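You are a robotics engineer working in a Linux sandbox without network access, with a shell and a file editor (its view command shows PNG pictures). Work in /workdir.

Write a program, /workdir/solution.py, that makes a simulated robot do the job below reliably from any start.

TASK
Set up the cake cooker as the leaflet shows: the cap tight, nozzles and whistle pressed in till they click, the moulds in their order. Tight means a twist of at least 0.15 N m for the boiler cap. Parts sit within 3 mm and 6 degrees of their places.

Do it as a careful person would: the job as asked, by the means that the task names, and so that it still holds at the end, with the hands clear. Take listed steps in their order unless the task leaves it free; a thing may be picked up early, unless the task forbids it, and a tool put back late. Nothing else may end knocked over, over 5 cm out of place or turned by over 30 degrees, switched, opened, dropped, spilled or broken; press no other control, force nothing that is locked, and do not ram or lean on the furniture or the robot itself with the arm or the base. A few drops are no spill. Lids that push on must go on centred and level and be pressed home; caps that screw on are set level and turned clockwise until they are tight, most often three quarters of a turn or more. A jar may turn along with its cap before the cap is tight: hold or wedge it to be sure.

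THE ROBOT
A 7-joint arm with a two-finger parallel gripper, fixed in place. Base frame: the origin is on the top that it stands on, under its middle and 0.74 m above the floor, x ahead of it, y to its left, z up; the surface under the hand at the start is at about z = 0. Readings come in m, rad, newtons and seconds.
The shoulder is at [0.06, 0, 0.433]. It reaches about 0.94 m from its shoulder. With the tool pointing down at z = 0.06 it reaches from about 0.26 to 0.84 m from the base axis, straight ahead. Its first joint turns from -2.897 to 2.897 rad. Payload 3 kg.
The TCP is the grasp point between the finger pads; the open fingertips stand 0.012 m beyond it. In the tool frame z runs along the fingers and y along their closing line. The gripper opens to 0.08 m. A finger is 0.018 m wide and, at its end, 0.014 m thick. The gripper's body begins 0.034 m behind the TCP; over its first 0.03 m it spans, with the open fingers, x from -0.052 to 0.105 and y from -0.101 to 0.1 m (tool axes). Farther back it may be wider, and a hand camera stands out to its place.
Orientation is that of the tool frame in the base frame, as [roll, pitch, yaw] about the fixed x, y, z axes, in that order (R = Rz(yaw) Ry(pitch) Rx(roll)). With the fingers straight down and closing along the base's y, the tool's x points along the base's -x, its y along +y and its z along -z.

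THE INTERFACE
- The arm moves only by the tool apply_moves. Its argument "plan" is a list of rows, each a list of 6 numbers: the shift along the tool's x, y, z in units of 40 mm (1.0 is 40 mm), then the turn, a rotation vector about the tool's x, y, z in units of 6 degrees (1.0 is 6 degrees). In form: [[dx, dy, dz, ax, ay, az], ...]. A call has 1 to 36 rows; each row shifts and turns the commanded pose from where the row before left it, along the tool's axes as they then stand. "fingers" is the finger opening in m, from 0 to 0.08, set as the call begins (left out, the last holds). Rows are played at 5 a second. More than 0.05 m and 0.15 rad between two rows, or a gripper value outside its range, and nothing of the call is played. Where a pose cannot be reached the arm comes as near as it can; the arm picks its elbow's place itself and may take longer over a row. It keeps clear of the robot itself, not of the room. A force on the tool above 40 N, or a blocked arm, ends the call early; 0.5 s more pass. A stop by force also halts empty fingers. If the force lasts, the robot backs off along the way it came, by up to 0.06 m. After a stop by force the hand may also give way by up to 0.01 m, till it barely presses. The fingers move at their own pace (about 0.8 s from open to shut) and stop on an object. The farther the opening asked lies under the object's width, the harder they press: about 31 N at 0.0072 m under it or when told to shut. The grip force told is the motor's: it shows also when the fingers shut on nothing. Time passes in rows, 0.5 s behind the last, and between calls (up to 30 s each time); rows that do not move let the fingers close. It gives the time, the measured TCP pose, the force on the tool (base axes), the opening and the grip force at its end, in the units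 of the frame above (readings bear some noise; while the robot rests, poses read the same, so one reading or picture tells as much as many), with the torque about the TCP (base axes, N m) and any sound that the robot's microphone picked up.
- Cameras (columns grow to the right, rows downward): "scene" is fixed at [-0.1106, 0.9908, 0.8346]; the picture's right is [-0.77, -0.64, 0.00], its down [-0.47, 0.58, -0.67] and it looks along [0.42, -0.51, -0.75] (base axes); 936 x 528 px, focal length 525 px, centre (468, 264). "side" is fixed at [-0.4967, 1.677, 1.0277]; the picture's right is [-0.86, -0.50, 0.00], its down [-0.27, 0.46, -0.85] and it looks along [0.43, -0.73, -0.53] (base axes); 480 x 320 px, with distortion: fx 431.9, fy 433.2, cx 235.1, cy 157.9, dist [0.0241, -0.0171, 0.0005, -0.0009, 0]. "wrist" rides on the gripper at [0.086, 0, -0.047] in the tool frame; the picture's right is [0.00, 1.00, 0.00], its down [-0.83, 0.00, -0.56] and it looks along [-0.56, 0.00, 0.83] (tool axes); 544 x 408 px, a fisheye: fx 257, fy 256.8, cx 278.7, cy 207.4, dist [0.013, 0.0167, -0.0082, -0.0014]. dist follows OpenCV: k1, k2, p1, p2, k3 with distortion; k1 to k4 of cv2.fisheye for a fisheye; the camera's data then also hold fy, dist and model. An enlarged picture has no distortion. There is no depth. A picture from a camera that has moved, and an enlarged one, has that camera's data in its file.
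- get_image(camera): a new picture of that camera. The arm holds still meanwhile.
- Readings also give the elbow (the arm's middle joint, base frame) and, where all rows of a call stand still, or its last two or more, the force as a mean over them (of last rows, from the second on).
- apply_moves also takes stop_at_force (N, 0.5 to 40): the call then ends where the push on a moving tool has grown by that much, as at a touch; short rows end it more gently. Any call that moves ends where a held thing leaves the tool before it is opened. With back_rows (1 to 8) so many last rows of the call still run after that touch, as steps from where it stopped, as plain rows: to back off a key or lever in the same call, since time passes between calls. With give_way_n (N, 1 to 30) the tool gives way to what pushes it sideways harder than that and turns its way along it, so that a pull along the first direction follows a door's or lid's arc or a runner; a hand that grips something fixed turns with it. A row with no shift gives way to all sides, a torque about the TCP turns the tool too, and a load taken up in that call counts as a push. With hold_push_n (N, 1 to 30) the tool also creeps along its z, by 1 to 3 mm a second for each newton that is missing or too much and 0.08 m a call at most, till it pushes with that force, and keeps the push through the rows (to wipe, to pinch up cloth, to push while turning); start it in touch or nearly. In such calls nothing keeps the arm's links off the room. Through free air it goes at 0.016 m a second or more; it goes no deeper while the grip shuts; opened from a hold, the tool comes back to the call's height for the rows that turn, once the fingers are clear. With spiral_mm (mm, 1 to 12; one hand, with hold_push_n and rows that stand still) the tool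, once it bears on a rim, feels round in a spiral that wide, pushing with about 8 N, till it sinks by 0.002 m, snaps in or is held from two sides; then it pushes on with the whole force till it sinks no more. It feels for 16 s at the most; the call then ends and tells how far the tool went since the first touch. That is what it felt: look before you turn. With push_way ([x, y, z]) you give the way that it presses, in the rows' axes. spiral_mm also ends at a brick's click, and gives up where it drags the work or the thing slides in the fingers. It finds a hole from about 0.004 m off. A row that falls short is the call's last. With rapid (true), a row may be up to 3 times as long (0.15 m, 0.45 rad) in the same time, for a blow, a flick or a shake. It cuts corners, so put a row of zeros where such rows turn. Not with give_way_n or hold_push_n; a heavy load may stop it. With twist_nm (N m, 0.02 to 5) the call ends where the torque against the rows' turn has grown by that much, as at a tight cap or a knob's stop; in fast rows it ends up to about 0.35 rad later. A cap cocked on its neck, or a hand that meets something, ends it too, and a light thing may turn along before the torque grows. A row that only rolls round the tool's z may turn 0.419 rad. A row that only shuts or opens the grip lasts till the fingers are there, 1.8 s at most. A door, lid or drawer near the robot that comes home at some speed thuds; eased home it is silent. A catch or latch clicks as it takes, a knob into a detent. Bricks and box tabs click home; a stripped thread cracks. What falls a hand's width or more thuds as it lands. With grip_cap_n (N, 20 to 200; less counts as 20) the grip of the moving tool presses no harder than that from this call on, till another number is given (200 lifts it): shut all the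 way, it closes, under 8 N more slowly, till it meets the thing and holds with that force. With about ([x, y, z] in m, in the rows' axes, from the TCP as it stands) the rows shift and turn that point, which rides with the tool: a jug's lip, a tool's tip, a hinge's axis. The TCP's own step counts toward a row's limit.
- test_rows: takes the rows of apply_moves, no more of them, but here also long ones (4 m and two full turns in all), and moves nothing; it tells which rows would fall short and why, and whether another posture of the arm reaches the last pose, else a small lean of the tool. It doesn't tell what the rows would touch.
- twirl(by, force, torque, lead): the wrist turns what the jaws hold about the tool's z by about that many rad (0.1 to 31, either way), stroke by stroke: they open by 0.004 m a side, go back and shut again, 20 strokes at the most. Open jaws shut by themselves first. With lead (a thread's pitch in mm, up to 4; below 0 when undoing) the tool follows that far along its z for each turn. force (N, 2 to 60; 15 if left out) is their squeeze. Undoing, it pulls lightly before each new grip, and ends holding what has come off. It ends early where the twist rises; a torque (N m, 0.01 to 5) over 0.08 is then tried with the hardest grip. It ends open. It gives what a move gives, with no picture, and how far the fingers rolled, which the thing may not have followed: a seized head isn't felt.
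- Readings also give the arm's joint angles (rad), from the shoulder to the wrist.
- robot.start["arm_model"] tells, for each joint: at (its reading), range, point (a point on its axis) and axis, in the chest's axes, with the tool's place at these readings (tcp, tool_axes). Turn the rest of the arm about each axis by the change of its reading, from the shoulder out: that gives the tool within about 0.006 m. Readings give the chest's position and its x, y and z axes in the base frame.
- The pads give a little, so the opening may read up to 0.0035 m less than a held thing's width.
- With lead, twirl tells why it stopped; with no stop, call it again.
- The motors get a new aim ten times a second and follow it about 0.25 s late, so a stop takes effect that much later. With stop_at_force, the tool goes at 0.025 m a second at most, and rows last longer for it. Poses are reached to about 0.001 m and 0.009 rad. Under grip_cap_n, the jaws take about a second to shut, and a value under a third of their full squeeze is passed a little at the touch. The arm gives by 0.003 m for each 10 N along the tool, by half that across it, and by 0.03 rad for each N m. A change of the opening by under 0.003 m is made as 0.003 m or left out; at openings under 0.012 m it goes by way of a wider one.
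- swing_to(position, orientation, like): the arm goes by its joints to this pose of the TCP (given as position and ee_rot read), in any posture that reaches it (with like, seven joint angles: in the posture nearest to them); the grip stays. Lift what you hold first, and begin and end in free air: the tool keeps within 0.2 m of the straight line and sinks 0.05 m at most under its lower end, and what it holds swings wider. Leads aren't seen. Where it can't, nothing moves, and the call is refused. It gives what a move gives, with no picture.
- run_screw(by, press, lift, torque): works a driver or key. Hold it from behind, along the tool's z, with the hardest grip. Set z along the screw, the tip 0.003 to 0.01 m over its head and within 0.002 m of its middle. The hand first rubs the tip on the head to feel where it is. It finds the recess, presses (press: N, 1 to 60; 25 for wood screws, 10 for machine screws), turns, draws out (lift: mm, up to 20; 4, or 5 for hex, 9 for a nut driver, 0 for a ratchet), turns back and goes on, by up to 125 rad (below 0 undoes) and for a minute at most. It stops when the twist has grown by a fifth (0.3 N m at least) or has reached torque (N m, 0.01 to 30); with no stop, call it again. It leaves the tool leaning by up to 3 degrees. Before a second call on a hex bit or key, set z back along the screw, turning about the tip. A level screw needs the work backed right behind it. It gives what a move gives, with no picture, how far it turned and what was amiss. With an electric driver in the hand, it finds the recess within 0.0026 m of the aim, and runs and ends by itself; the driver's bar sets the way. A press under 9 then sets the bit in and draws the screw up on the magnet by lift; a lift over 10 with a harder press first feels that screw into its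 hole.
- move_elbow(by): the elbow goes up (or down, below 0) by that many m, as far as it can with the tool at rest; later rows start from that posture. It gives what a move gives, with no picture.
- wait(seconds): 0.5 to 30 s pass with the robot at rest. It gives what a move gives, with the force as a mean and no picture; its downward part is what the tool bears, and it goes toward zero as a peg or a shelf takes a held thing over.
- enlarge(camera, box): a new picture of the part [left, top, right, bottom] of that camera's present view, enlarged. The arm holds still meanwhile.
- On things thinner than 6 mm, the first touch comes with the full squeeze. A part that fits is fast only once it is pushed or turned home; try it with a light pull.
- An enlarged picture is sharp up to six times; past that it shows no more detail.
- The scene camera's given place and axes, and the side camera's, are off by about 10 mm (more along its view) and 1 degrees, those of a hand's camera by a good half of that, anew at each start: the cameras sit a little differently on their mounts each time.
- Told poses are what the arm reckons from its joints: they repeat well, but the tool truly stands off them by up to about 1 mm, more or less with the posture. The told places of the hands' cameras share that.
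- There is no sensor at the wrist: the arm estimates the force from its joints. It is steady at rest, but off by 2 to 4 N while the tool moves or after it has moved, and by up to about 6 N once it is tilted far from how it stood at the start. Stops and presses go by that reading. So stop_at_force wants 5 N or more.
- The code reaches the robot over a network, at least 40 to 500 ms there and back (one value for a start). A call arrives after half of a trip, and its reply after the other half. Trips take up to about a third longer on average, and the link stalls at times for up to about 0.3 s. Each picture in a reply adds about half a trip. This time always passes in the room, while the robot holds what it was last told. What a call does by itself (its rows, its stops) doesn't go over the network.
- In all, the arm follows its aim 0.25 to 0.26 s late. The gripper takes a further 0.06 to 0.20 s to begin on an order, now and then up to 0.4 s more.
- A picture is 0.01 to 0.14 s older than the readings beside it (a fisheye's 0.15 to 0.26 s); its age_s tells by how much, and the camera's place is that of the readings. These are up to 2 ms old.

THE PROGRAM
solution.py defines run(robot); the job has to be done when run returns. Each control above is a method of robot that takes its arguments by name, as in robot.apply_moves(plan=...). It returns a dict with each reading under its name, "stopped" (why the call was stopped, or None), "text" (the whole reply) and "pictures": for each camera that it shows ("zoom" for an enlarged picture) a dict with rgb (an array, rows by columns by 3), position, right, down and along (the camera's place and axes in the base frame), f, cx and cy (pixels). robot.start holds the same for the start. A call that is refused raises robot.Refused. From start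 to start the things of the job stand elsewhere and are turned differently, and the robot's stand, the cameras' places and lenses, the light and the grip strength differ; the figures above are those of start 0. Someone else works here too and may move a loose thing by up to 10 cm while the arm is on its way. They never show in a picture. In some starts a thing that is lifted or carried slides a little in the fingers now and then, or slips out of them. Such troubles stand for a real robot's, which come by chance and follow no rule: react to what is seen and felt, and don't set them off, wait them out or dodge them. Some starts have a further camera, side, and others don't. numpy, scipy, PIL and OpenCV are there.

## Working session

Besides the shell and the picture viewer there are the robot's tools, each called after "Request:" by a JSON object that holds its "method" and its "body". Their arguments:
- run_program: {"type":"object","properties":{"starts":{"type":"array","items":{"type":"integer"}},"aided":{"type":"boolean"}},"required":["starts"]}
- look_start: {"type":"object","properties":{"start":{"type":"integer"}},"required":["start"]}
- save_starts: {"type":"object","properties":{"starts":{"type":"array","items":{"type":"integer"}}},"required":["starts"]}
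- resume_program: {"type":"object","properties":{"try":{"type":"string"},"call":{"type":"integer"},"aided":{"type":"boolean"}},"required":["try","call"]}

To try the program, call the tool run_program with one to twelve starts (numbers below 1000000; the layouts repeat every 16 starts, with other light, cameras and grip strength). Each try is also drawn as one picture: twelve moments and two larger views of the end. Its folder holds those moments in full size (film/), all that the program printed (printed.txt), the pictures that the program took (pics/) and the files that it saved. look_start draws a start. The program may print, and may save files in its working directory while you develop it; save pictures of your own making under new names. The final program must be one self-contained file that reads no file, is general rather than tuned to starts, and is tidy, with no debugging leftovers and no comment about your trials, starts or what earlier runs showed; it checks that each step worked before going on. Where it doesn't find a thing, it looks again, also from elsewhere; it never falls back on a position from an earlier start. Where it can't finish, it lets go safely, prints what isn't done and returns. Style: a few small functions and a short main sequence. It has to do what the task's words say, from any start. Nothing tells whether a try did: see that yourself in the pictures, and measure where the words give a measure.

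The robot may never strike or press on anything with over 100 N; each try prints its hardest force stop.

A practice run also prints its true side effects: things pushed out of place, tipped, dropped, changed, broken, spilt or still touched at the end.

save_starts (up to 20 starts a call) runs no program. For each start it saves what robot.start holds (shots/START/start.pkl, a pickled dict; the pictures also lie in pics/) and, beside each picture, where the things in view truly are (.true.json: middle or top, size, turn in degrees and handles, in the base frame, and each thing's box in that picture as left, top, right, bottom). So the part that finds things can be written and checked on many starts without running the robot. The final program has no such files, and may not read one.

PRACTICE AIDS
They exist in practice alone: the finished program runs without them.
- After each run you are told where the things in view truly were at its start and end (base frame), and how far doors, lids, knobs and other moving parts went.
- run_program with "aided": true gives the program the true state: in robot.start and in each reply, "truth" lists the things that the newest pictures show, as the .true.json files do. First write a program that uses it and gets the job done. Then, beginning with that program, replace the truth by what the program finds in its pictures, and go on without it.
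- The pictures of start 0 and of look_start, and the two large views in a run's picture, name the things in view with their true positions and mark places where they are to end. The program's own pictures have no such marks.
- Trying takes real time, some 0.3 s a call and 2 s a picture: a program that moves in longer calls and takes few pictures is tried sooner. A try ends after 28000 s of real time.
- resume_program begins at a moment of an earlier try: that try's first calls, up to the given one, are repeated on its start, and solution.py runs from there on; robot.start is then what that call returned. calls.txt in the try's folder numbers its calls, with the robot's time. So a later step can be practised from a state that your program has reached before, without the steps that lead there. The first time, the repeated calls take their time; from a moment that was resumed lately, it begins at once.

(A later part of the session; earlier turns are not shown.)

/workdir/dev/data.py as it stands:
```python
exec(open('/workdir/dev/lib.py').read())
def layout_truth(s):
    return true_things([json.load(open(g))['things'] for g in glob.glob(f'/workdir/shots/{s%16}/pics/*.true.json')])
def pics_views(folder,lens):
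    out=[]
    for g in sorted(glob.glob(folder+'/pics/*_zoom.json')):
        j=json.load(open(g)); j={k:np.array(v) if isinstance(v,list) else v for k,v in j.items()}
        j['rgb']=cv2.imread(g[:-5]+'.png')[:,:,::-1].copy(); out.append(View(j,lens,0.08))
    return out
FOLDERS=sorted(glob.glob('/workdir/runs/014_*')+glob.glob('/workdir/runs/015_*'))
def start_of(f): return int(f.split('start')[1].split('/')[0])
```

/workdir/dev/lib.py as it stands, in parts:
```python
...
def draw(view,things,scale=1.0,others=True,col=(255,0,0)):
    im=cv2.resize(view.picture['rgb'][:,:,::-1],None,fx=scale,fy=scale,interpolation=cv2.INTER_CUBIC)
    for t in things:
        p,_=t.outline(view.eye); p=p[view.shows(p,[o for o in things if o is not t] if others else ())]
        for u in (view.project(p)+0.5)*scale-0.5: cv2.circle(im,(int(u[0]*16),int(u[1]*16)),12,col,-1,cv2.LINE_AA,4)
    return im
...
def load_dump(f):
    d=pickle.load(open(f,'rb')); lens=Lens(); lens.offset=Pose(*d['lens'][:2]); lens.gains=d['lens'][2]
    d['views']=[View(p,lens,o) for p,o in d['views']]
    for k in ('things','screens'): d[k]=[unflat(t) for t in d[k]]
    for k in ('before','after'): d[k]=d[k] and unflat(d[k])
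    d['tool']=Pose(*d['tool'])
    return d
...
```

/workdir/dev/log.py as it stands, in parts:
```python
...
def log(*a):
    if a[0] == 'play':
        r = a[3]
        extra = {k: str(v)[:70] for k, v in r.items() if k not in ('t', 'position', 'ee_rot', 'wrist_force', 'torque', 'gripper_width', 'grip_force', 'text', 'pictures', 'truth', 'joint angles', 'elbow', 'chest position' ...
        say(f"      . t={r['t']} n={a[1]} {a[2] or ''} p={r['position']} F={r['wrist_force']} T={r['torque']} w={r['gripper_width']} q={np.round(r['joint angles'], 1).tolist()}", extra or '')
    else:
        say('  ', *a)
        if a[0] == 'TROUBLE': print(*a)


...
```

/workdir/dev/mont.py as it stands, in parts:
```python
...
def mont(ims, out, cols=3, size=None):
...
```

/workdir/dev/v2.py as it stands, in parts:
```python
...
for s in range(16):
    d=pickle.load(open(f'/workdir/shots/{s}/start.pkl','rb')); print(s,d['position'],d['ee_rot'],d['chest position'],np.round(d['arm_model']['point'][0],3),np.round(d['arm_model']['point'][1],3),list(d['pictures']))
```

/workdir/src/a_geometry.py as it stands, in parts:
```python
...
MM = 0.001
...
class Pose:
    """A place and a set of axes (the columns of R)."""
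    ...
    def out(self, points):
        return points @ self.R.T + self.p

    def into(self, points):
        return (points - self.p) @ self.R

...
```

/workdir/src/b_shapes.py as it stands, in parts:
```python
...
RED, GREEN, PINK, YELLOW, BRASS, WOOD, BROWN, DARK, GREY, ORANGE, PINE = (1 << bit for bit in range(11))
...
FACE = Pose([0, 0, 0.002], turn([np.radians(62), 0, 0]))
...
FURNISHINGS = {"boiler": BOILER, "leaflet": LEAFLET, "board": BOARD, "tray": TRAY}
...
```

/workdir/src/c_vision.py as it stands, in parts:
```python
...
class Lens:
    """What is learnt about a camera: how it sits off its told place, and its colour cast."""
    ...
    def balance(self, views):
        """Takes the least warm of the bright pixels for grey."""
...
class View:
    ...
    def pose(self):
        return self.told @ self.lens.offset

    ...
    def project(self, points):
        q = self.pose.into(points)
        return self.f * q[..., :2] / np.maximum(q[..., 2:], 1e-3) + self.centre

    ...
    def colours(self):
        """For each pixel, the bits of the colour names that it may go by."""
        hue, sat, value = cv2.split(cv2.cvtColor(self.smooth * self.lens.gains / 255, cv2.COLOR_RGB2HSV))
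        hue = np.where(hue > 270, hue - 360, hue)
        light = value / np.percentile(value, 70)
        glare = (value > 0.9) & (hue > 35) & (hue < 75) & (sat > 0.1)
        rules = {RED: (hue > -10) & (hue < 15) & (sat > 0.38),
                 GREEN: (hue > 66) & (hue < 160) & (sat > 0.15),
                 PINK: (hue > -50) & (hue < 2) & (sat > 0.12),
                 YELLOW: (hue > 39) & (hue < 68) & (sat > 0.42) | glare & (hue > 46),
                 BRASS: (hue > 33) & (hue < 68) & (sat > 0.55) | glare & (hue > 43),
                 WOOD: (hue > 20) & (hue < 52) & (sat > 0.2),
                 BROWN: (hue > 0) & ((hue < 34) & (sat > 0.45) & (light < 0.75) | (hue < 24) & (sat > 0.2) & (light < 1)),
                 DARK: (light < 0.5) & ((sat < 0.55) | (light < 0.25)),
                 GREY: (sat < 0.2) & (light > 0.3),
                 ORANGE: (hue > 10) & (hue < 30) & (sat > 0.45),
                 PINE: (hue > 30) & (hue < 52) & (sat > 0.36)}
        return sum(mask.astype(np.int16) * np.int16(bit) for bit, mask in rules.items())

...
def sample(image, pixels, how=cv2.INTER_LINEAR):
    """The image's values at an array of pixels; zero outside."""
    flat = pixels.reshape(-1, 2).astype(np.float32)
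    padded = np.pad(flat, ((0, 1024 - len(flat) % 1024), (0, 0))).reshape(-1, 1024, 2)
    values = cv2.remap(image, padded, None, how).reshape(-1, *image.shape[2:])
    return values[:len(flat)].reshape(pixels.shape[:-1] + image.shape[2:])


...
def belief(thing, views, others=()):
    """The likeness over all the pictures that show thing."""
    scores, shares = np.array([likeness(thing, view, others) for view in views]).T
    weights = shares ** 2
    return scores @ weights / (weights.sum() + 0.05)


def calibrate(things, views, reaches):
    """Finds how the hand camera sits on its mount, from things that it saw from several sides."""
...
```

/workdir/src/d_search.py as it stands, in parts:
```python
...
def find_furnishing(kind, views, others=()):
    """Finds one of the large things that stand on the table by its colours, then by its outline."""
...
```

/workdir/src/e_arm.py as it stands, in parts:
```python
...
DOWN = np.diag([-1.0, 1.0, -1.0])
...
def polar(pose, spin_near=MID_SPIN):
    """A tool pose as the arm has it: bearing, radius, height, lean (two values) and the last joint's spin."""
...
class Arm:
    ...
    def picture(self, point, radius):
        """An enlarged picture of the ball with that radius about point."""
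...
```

View /workdir/dev/m.png

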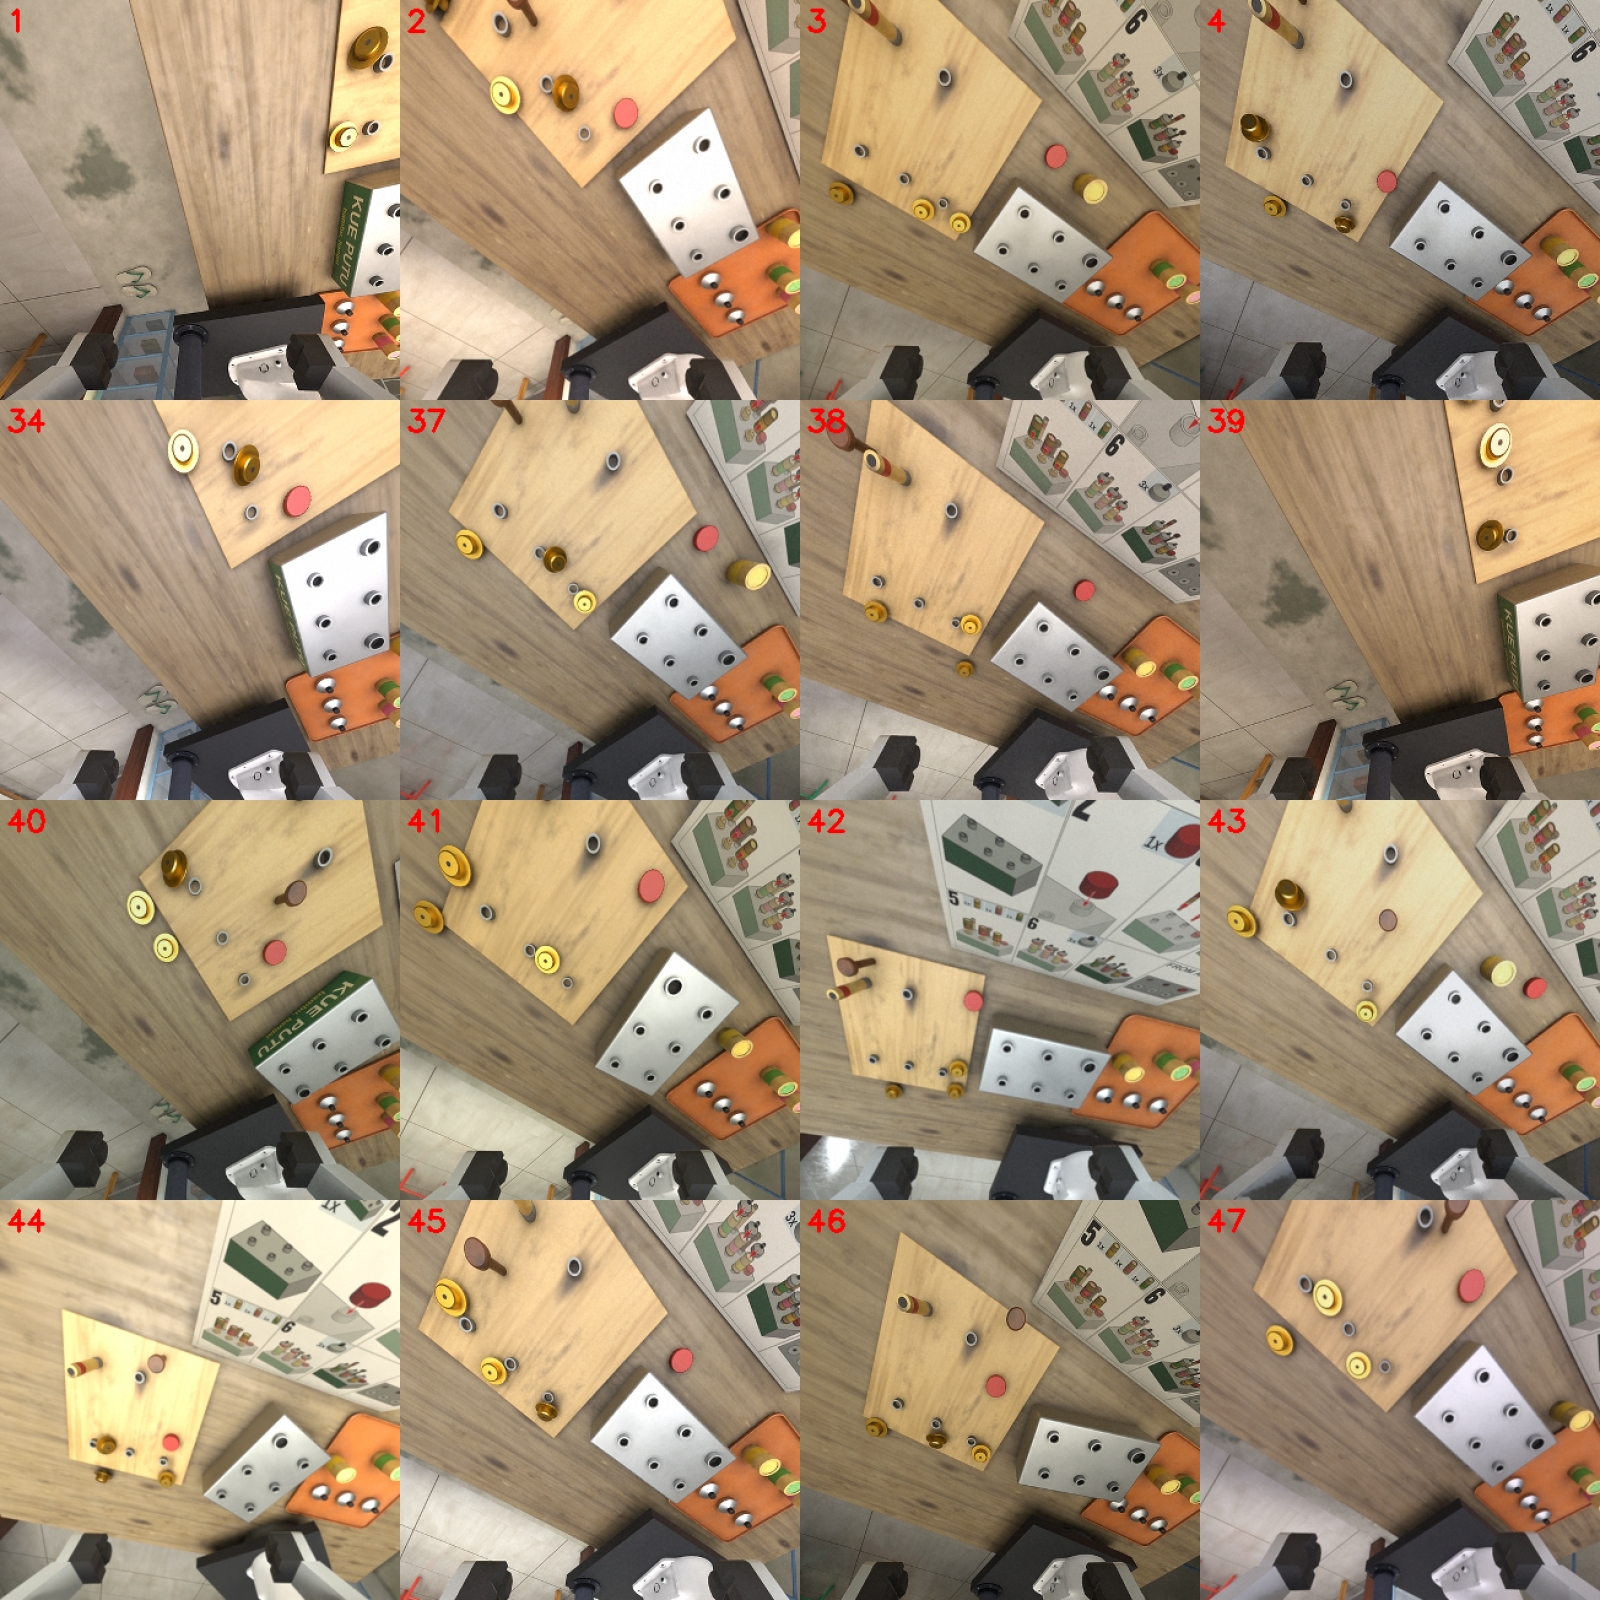

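```bash
cd /workdir && python3 - <<'EOF'
import re
s=open('src/c_vision.py').read()
s=s.replace('''        rules = {RED:''','''        wooden = (hue > 22) & (hue < 62) & (sat > 0.15)
        tint = np.where(wooden, sat * value, 0)
        rules = {RED:''')
s=s.replace('''PINE: (hue > 30) & (hue < 52) & (sat > 0.36)}''','''PINE: (hue > 30) & (tint > 1.65 * np.percentile(np.r_[tint[wooden], 1], 35))}''')
open('src/c_vision.py','w').write(s)
EOF
cat > dev/v6.py <<'EOF'
exec(open('/workdir/dev/data.py').read())
ims=[]
for f in FOLDERS:
    lens=Lens(); V=pics_views(f,lens)[:3]; lens.balance(V)
    for v in V[1:]:
        im=v.picture['rgb'][:,:,::-1].copy()//2; im[v.colours&PINE>0]=(255,255,0); ims.append(im)
mont(ims,'/workdir/dev/m.png',8,180)
EOF
python3 dev/v6.py
```

```text
(no output)
```

View /workdir/dev/m.png

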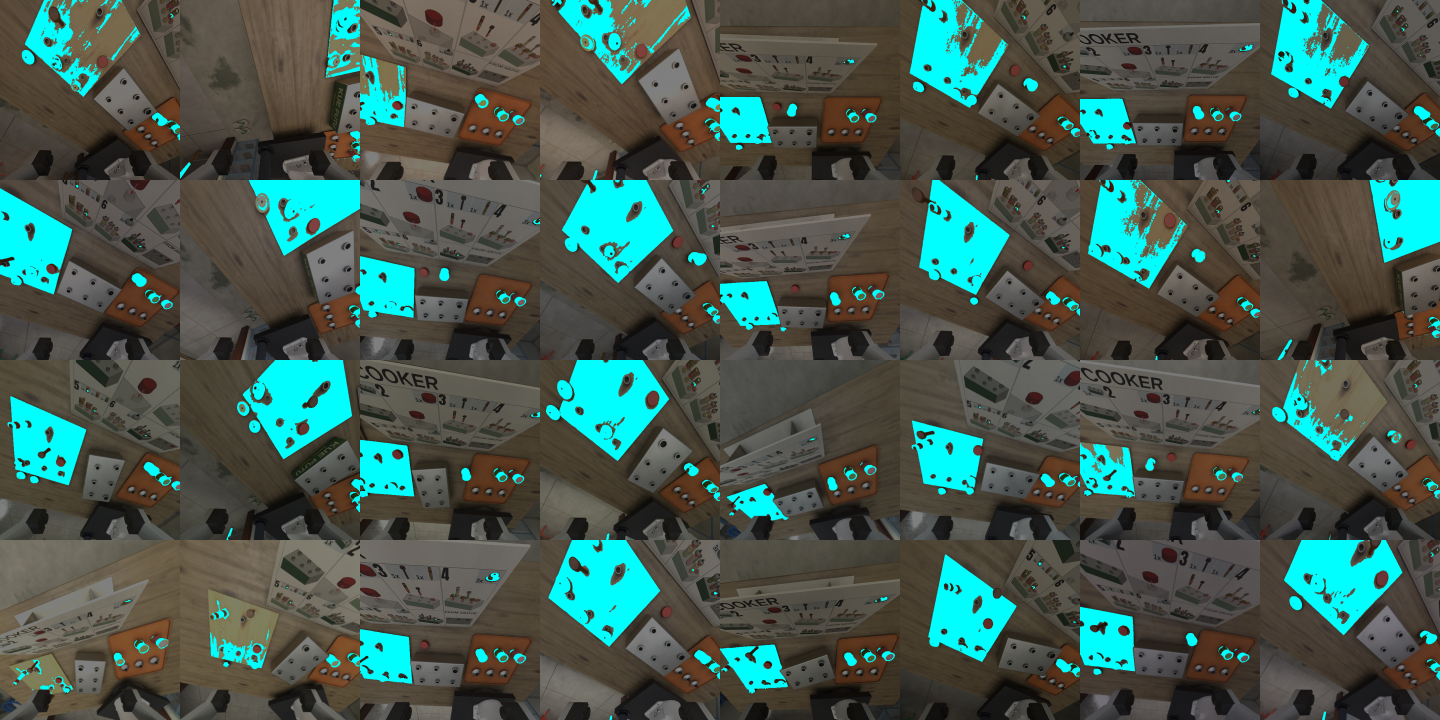

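```bash
cd /workdir && sed -i 's/tint = np.where(wooden, sat \* value, 0)/tint = np.where(wooden, sat * value ** 2, 0)/' src/c_vision.py && python3 dev/v6.py
```

```text
(no output)
```

View /workdir/dev/m.png

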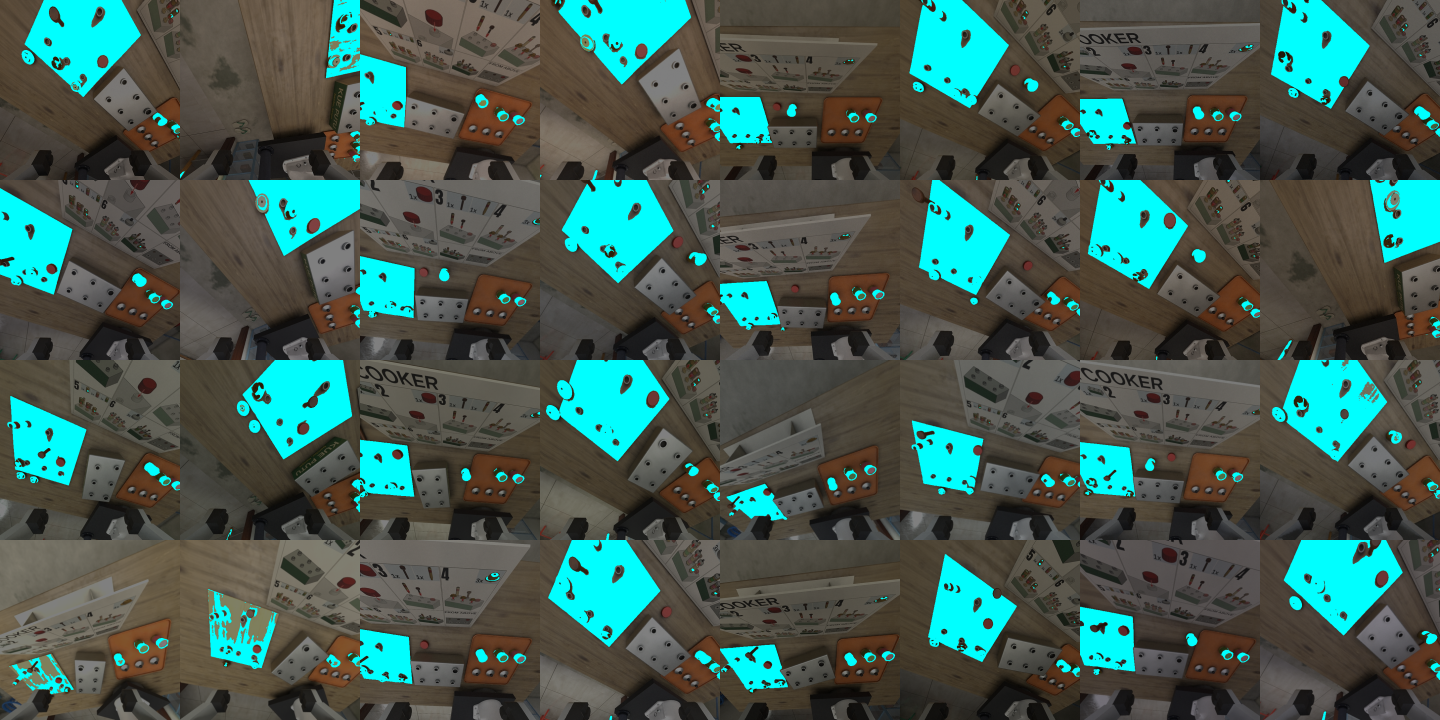

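```bash
cd /workdir && python3 - <<'EOF'
s=open('src/c_vision.py').read()
s=s.replace('''PINE: (hue > 30) & (tint > 1.65 * np.percentile(np.r_[tint[wooden], 1], 35))}''','''PINE: (hue > 30) & (tint > 1.65 * np.percentile(np.r_[tint[wooden], 1], 35)) | glare & (hue > 43)}''')
open('src/c_vision.py','w').write(s)
EOF
cat > dev/t4.py <<'EOF'
exec(open('/workdir/dev/data.py').read())
import multiprocessing
cv2.setNumThreads(1)
def yaw(t): return np.degrees(np.arctan2(t.pose.R[1,0],t.pose.R[0,0]))
def job(f):
    lens=Lens(); views=pics_views(f,lens)[:3]; lens.balance(views); t0=time.time()
    for r in ((25,15,8,4,3,2),(8,4,2,1.5)): calibrate([find_furnishing('boiler',views)],views,r)
    found=[]; line=f'{start_of(f)} '
    for k in FURNISHINGS:
        g=find_furnishing(k,views,found[:2]); line+=f'{k[:3]} {g.pose.p[:2].round(3)} {yaw(g):.0f} {belief(g,views,found[:2]):.2f}; '; found.append(g)
    return line+f'{time.time()-t0:.0f}s'
with multiprocessing.Pool(2) as p:
    for l in p.imap(job,FOLDERS): print(l)
EOF
OMP_NUM_THREADS=1 python3 dev/t4.py
```

```text
1 boi [0.279 0.323] -89 0.74; lea [0.484 0.312] -89 0.53; boa [0.309 0.599] -90 0.68; tra [0.31  0.021] 90 0.78; 6s
2 boi [0.288 0.368] -93 0.71; lea [0.475 0.347] -89 0.63; boa [0.305 0.65 ] -89 0.59; tra [0.309 0.069] 91 0.58; 6s
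3 boi [0.271 0.308] -90 0.70; lea [0.482 0.335] -92 0.52; boa [0.313 0.597] -90 0.62; tra [0.309 0.018] 90 0.68; 6s
4 boi [0.279 0.297] -90 0.71; lea [0.487 0.28 ] -88 0.33; boa [0.29  0.604] -89 0.62; tra [0.309 0.018] -90 0.77; 6s
34 boi [0.291 0.368] -93 0.74; lea [0.478 0.345] -89 0.64; boa [0.309 0.65 ] -90 0.59; tra [0.311 0.071] 90 0.78; 5s
37 boi [0.276 0.306] -85 0.72; lea [0.486 0.348] -88 0.43; boa [0.287 0.595] -92 0.59; tra [0.308 0.017] 90 0.62; 6s
38 boi [0.274 0.252] -97 0.72; lea [0.482 0.303] -89 0.49; boa [0.312 0.546] -90 0.54; tra [ 0.307 -0.034] -91 0.63; 5s
39 boi [0.27 0.31] -90 0.76; lea [-0.116  0.576] 90 0.42; boa [0.31 0.6 ] -90 0.79; tra [0.309 0.019] -91 0.68; 5s
40 boi [0.274 0.265] -169 0.76; lea [0.472 0.259] -90 0.61; boa [0.295 0.537] -90 0.72; tra [ 0.307 -0.033] 90 0.71; 5s
41 boi [0.273 0.335] 11 0.79; lea [0.472 0.313] -90 0.37; boa [0.305 0.598] -90 0.63; tra [0.306 0.019] 90 0.77; 6s
42 boi [0.314 0.208] -90 0.59; lea [0.482 0.218] -91 0.53; boa [0.307 0.495] -90 0.47; tra [ 0.306 -0.085] 89 0.62; 5s
43 boi [0.269 0.31 ] -90 0.65; lea [0.477 0.185] -90 0.33; boa [0.301 0.594] -90 0.56; tra [0.307 0.018] 90 0.76; 6s
44 boi [ 0.348 -0.057] -65 0.56; lea [0.269 0.448] 45 0.31; boa [0.568 0.139] -135 0.47; tra [ 0.164 -0.274] -134 0.74; 6s
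45 boi [0.272 0.307] -90 0.71; lea [0.479 0.383] -88 0.44; boa [0.291 0.596] -96 0.62; tra [0.307 0.016] 90 0.61; 6s
46 boi [0.319 0.21 ] -73 0.75; lea [0.487 0.23 ] -90 0.50; boa [0.309 0.5  ] -90 0.64; tra [ 0.308 -0.081] 90 0.65; 6s
47 boi [0.287 0.318] -88 0.68; lea [0.474 0.313] -90 0.54; boa [0.311 0.597] -90 0.59; tra [0.307 0.017] 90 0.67; 5s
```

```bash
cd /workdir && grep -H leaflet runs/015_*/log.txt | cut -c10-90; cat > dev/v6.py <<'EOF'
exec(open('/workdir/dev/data.py').read())
ims=[]
for f in [f for f in FOLDERS if start_of(f) in (4,39,43,44)]:
    lens=Lens(); V=pics_views(f,lens)[:3]; lens.balance(V); T=[t for t in layout_truth(start_of(f)) if t.kind=='leaflet']
    for v in V: ims.append(draw(v,T,1))
    ims.append(cv2.imread(f+'/pics/000_scene.png'))
mont(ims,'/workdir/dev/m.png',4,400)
EOF
python3 dev/v6.py
```

```text
start34/log.txt:   leaflet [0.4782 0.3446 0.    ] -89.0 0.64
start37/log.txt:   leaflet [0.4857 0.3477 0.    ] -88.2 0.43
start38/log.txt:   leaflet [0.4817 0.3031 0.    ] -89.0 0.49
start39/log.txt:   leaflet [-0.1157  0.5764  0.    ] 90.1 0.42
start40/log.txt:   leaflet [ 0.4722  0.2594 -0.    ] -90.1 0.61
start41/log.txt:   leaflet [0.4722 0.3127 0.    ] -89.8 0.37
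start42/log.txt:   leaflet [ 0.4817  0.2176 -0.    ] -90.7 0.53
start43/log.txt:   leaflet [ 0.4767  0.1853 -0.    ] -90.4 0.33
start43/log.txt:   leaflet [0.4779 0.2976 0.    ] -89.7 0.51
start44/log.txt:   leaflet [0.2691 0.4477 0.    ] 45.2 0.31
start44/log.txt:   leaflet [ 0.4821 -0.1823  0.    ] -134.9 0.4
start45/log.txt:   leaflet [0.4786 0.3829 0.    ] -87.6 0.44
start46/log.txt:   leaflet [0.4875 0.2301 0.    ] -90.0 0.5
start47/log.txt:   leaflet [0.4741 0.3125 0.    ] -90.5 0.54
```

View /workdir/dev/m.png

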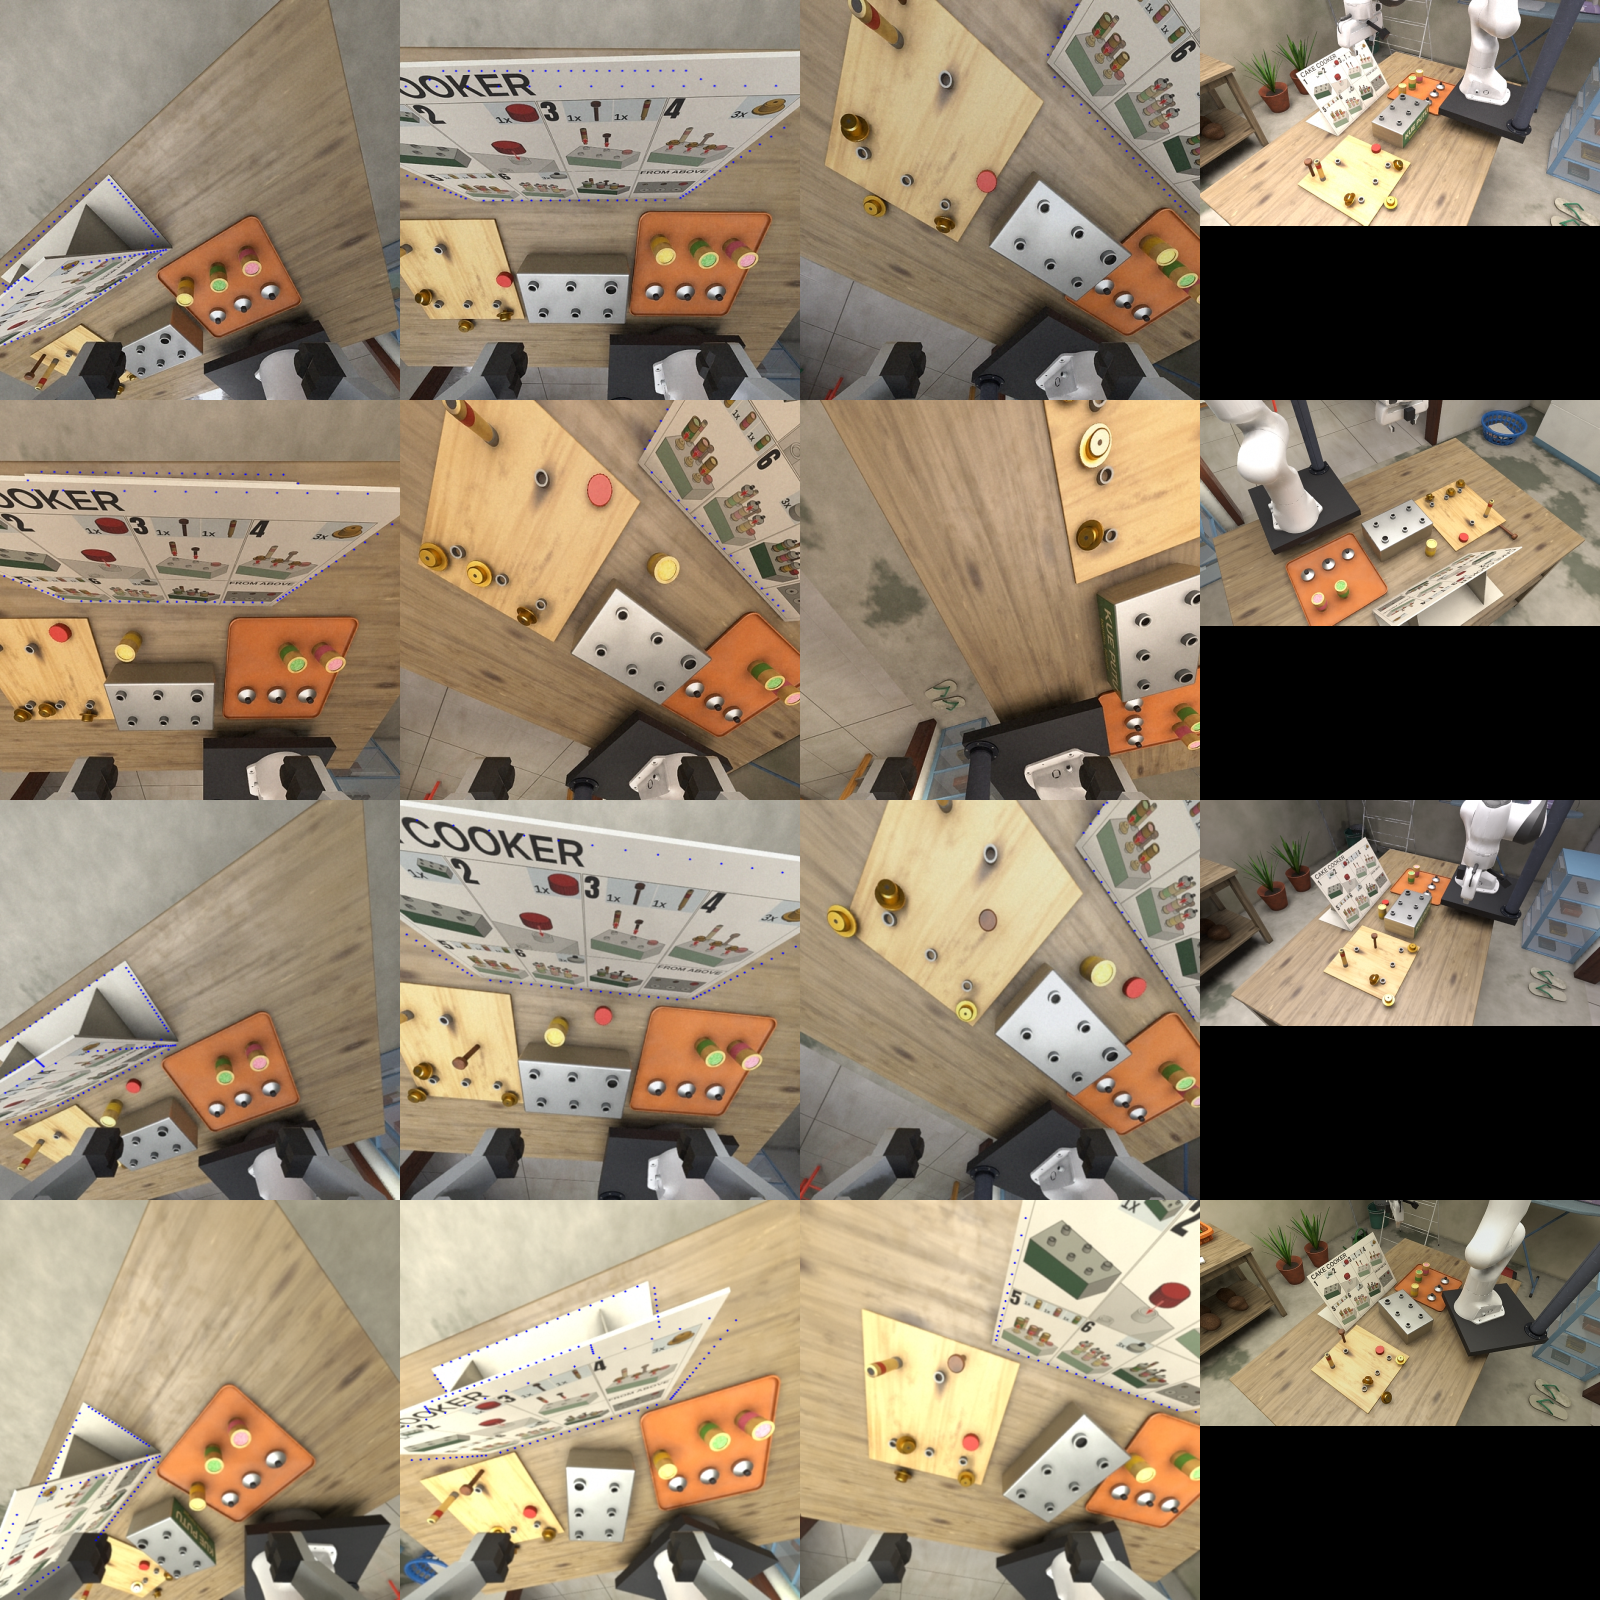

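```bash
cd /workdir && cat > dev/v7.py <<'EOF'
exec(open('/workdir/dev/data.py').read())
for s in range(16):
    sc=pickle.load(open(f'shots/{s}/start.pkl','rb'))['pictures']['scene']
    sc={k:np.array(v) for k,v in sc.items()}
    c=polar(Pose(sc["position"] - sc["along"] * sc["position"][2] / sc["along"][2], DOWN))[0]
    b=[polar(Pose(t.middle,DOWN))[0] for t in layout_truth(s)]
    print(s,round(c,2),round(min(b),2),round(max(b),2),end=' | ')
acc=[]
for f in ('015_start34','015_start40','015_start42','015_start47','015_start38'):
    d=load_dump(f'/workdir/runs/{f}/d001_stock.pkl'); L=[t for t in d['things'] if t.kind=='leaflet'][0]
    X,Y=np.meshgrid(np.arange(-220,220,0.4),np.arange(310,-10,-0.4)); P=L.pose.out(FACE.out(np.stack([X,Y,0*X],-1)*MM))
    for v in d['views']:
        if (L.pose@FACE).into(v.eye)[2]<0.12: continue
        im=sample(v.picture['rgb'],v.project(P)).astype(np.float32); im[(im.sum(-1)==0)|(v.pose.into(P)[...,2]<0.02)]=np.nan; acc.append(im)
im=np.nan_to_num(np.nanmedian(acc,0)).astype(np.uint8)[:,:,::-1].copy()
for x in range(-200,201,50): cv2.putText(im,str(x),(int((x+220)/0.4)-10,15),0,0.5,(255,0,0),1); cv2.line(im,(int((x+220)/0.4),15),(int((x+220)/0.4),30),(255,0,0))
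for y in range(0,301,50): cv2.putText(im,str(y),(0,int((310-y)/0.4)),0,0.5,(255,0,0),1); cv2.line(im,(0,int((310-y)/0.4)),(30,int((310-y)/0.4)),(255,0,0))
cv2.imwrite('dev/m.png',im)
EOF
python3 dev/v7.py 2>&1 | grep -v Warn
```

```text
(no output)
```

View /workdir/dev/m.png

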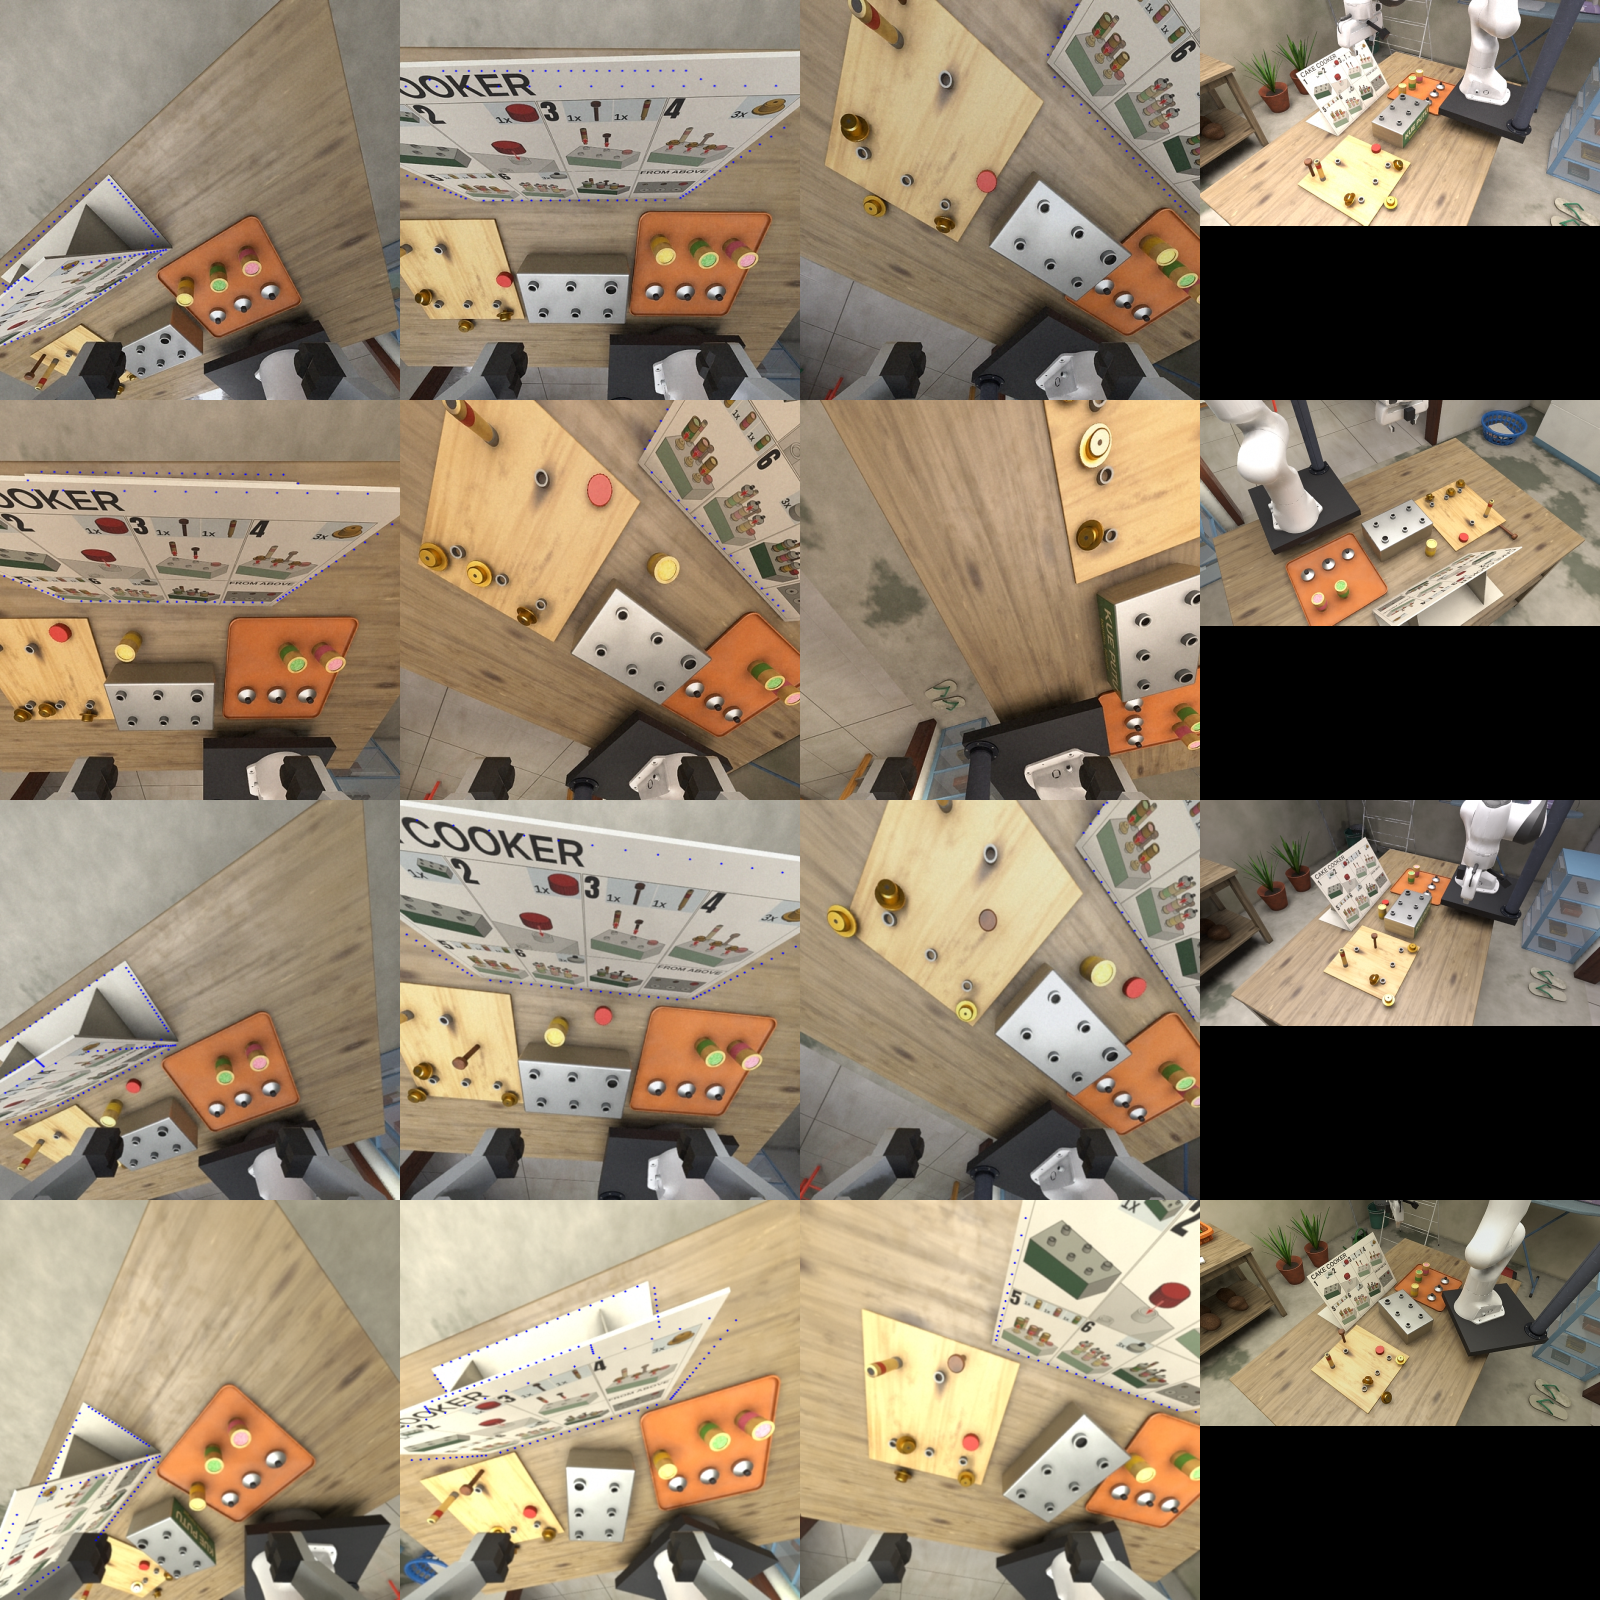

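```bash
cd /workdir && rm dev/m.png; python3 dev/v7.py 2>&1 | tail -5; echo rc $?; ls dev/m.png
```

```text
/workdir/dev/v7.py:15: RuntimeWarning: All-NaN slice encountered
  im=np.nan_to_num(np.nanmedian(acc,0)).astype(np.uint8)[:,:,::-1].copy()
0 0.94 0.12 1.44 | 1 1.49 -0.31 1.47 | 2 0.98 -0.05 1.42 | 3 0.72 -0.31 1.47 | 4 0.74 -0.31 1.48 | 5 0.97 -0.31 1.48 | 6 0.52 -0.52 1.41 | 7 0.69 -0.31 1.38 | 8 0.85 -0.52 1.47 | 9 0.83 -0.31 1.44 | 10 0.61 -0.7 1.44 | 11 0.88 -0.31 1.43 | 12 -0.2 -1.56 0.6 | 13 0.72 -0.31 1.39 | 14 0.64 -0.7 1.42 | 15 0.85 -0.31 1.47 | rc 0
dev/m.png
```

View /workdir/dev/m.png

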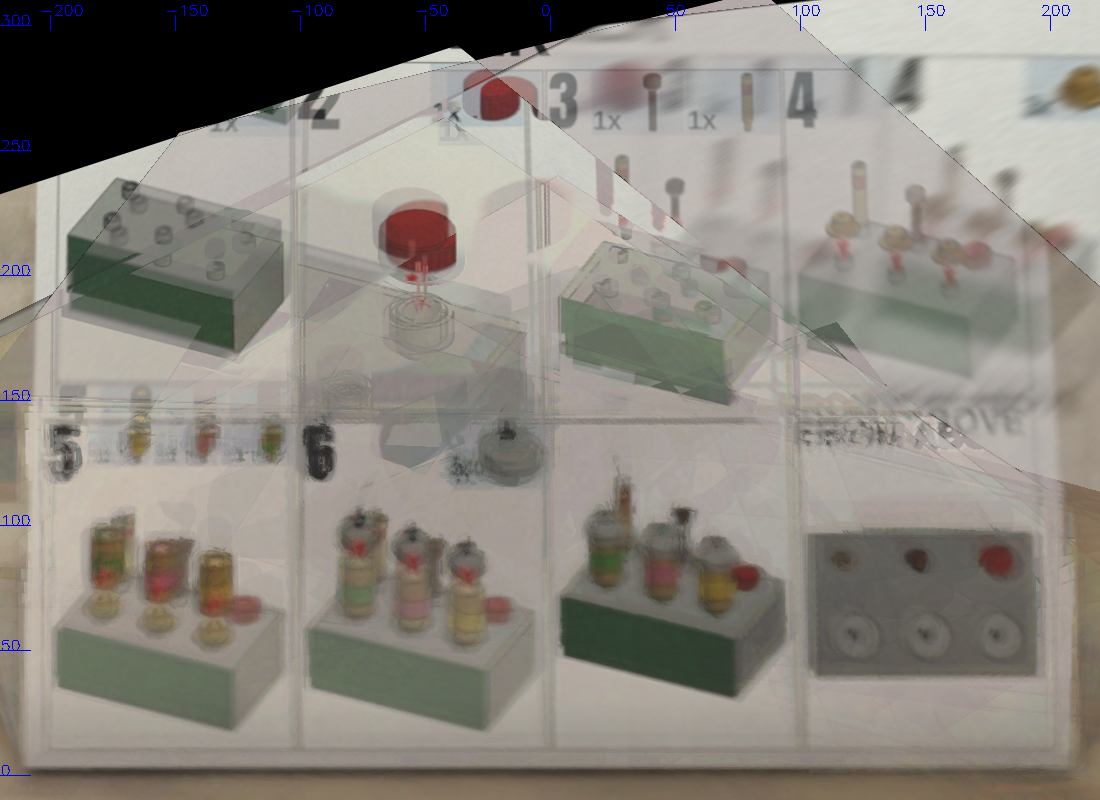

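```bash
cd /workdir && python3 - <<'EOF'
import json,glob
for s in (3,4,6,7,8,9,10,11,12,13,14):
    for g in glob.glob(f'shots/{s}/pics/*.true.json'):
        t=[t for t in json.load(open(g))['things'] if 'leaflet' in t['name']]
        if t: print(s,{k:v for k,v in t[0].items() if k not in('box','name')}); break
EOF
cat > dev/v7.py <<'EOF'
exec(open('/workdir/dev/data.py').read())
ims=[]
for f in ('015_start40','015_start42','015_start38'):
    d=load_dump(f'/workdir/runs/{f}/d001_stock.pkl'); L=[t for t in d['things'] if t.kind=='leaflet'][0]
    X,Y=np.meshgrid(np.arange(-240,240,1.0),np.arange(360,-10,-1.0)); P=L.pose.out(FACE.out(np.stack([X,Y,0*X],-1)*MM))
    A=[]
    for v in d['views']:
        if (L.pose@FACE).into(v.eye)[2]<0.1: continue
        im=sample(v.picture['rgb'],v.project(P)); im[(v.pose.into(P)[...,2]<0.02)]=0; A.append(im[:,:,::-1])
    ims+=sorted(A,key=lambda a:-(a>0).mean())[:3]
mont(ims,'dev/m.png',3)
EOF
python3 dev/v7.py
```

```text
3 {'centre': [0.578, 0.336, 0.133], 'size': [0.42, 0.193, 0.265], 'yaw': -91.0, 'tilt': 0, 'foot_top_z': [0.0, 0.265]}
4 {'centre': [0.579, 0.288, 0.133], 'size': [0.42, 0.193, 0.265], 'yaw': -89.0, 'tilt': 0, 'foot_top_z': [0.0, 0.265]}
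6 {'centre': [0.578, 0.308, 0.133], 'size': [0.42, 0.193, 0.265], 'yaw': -89.0, 'tilt': 0, 'foot_top_z': [0.0, 0.265]}
7 {'centre': [0.584, 0.281, 0.133], 'size': [0.42, 0.193, 0.265], 'yaw': -91.0, 'tilt': 0, 'foot_top_z': [0.0, 0.265]}
8 {'centre': [0.57, 0.26, 0.133], 'size': [0.42, 0.193, 0.265], 'yaw': -90.0, 'tilt': 0, 'foot_top_z': [0.0, 0.265]}
9 {'centre': [0.57, 0.31, 0.133], 'size': [0.42, 0.193, 0.265], 'yaw': -90.0, 'tilt': 0, 'foot_top_z': [0.0, 0.265]}
10 {'centre': [0.584, 0.217, 0.133], 'size': [0.42, 0.193, 0.265], 'yaw': -91.0, 'tilt': 0, 'foot_top_z': [0.0, 0.265]}
11 {'centre': [0.575, 0.298, 0.133], 'size': [0.42, 0.193, 0.265], 'yaw': -90.0, 'tilt': 0, 'foot_top_z': [0.0, 0.265]}
12 {'centre': [0.551, -0.254, 0.133], 'size': [0.42, 0.193, 0.265], 'yaw': -135.0, 'tilt': 0, 'foot_top_z': [0.0, 0.265]}
13 {'centre': [0.573, 0.39, 0.133], 'size': [0.42, 0.193, 0.265], 'yaw': -88.0, 'tilt': 0, 'foot_top_z': [0.0, 0.265]}
14 {'centre': [0.581, 0.229, 0.133], 'size': [0.42, 0.193, 0.265], 'yaw': -90.0, 'tilt': 0, 'foot_top_z': [0.0, 0.265]}
```

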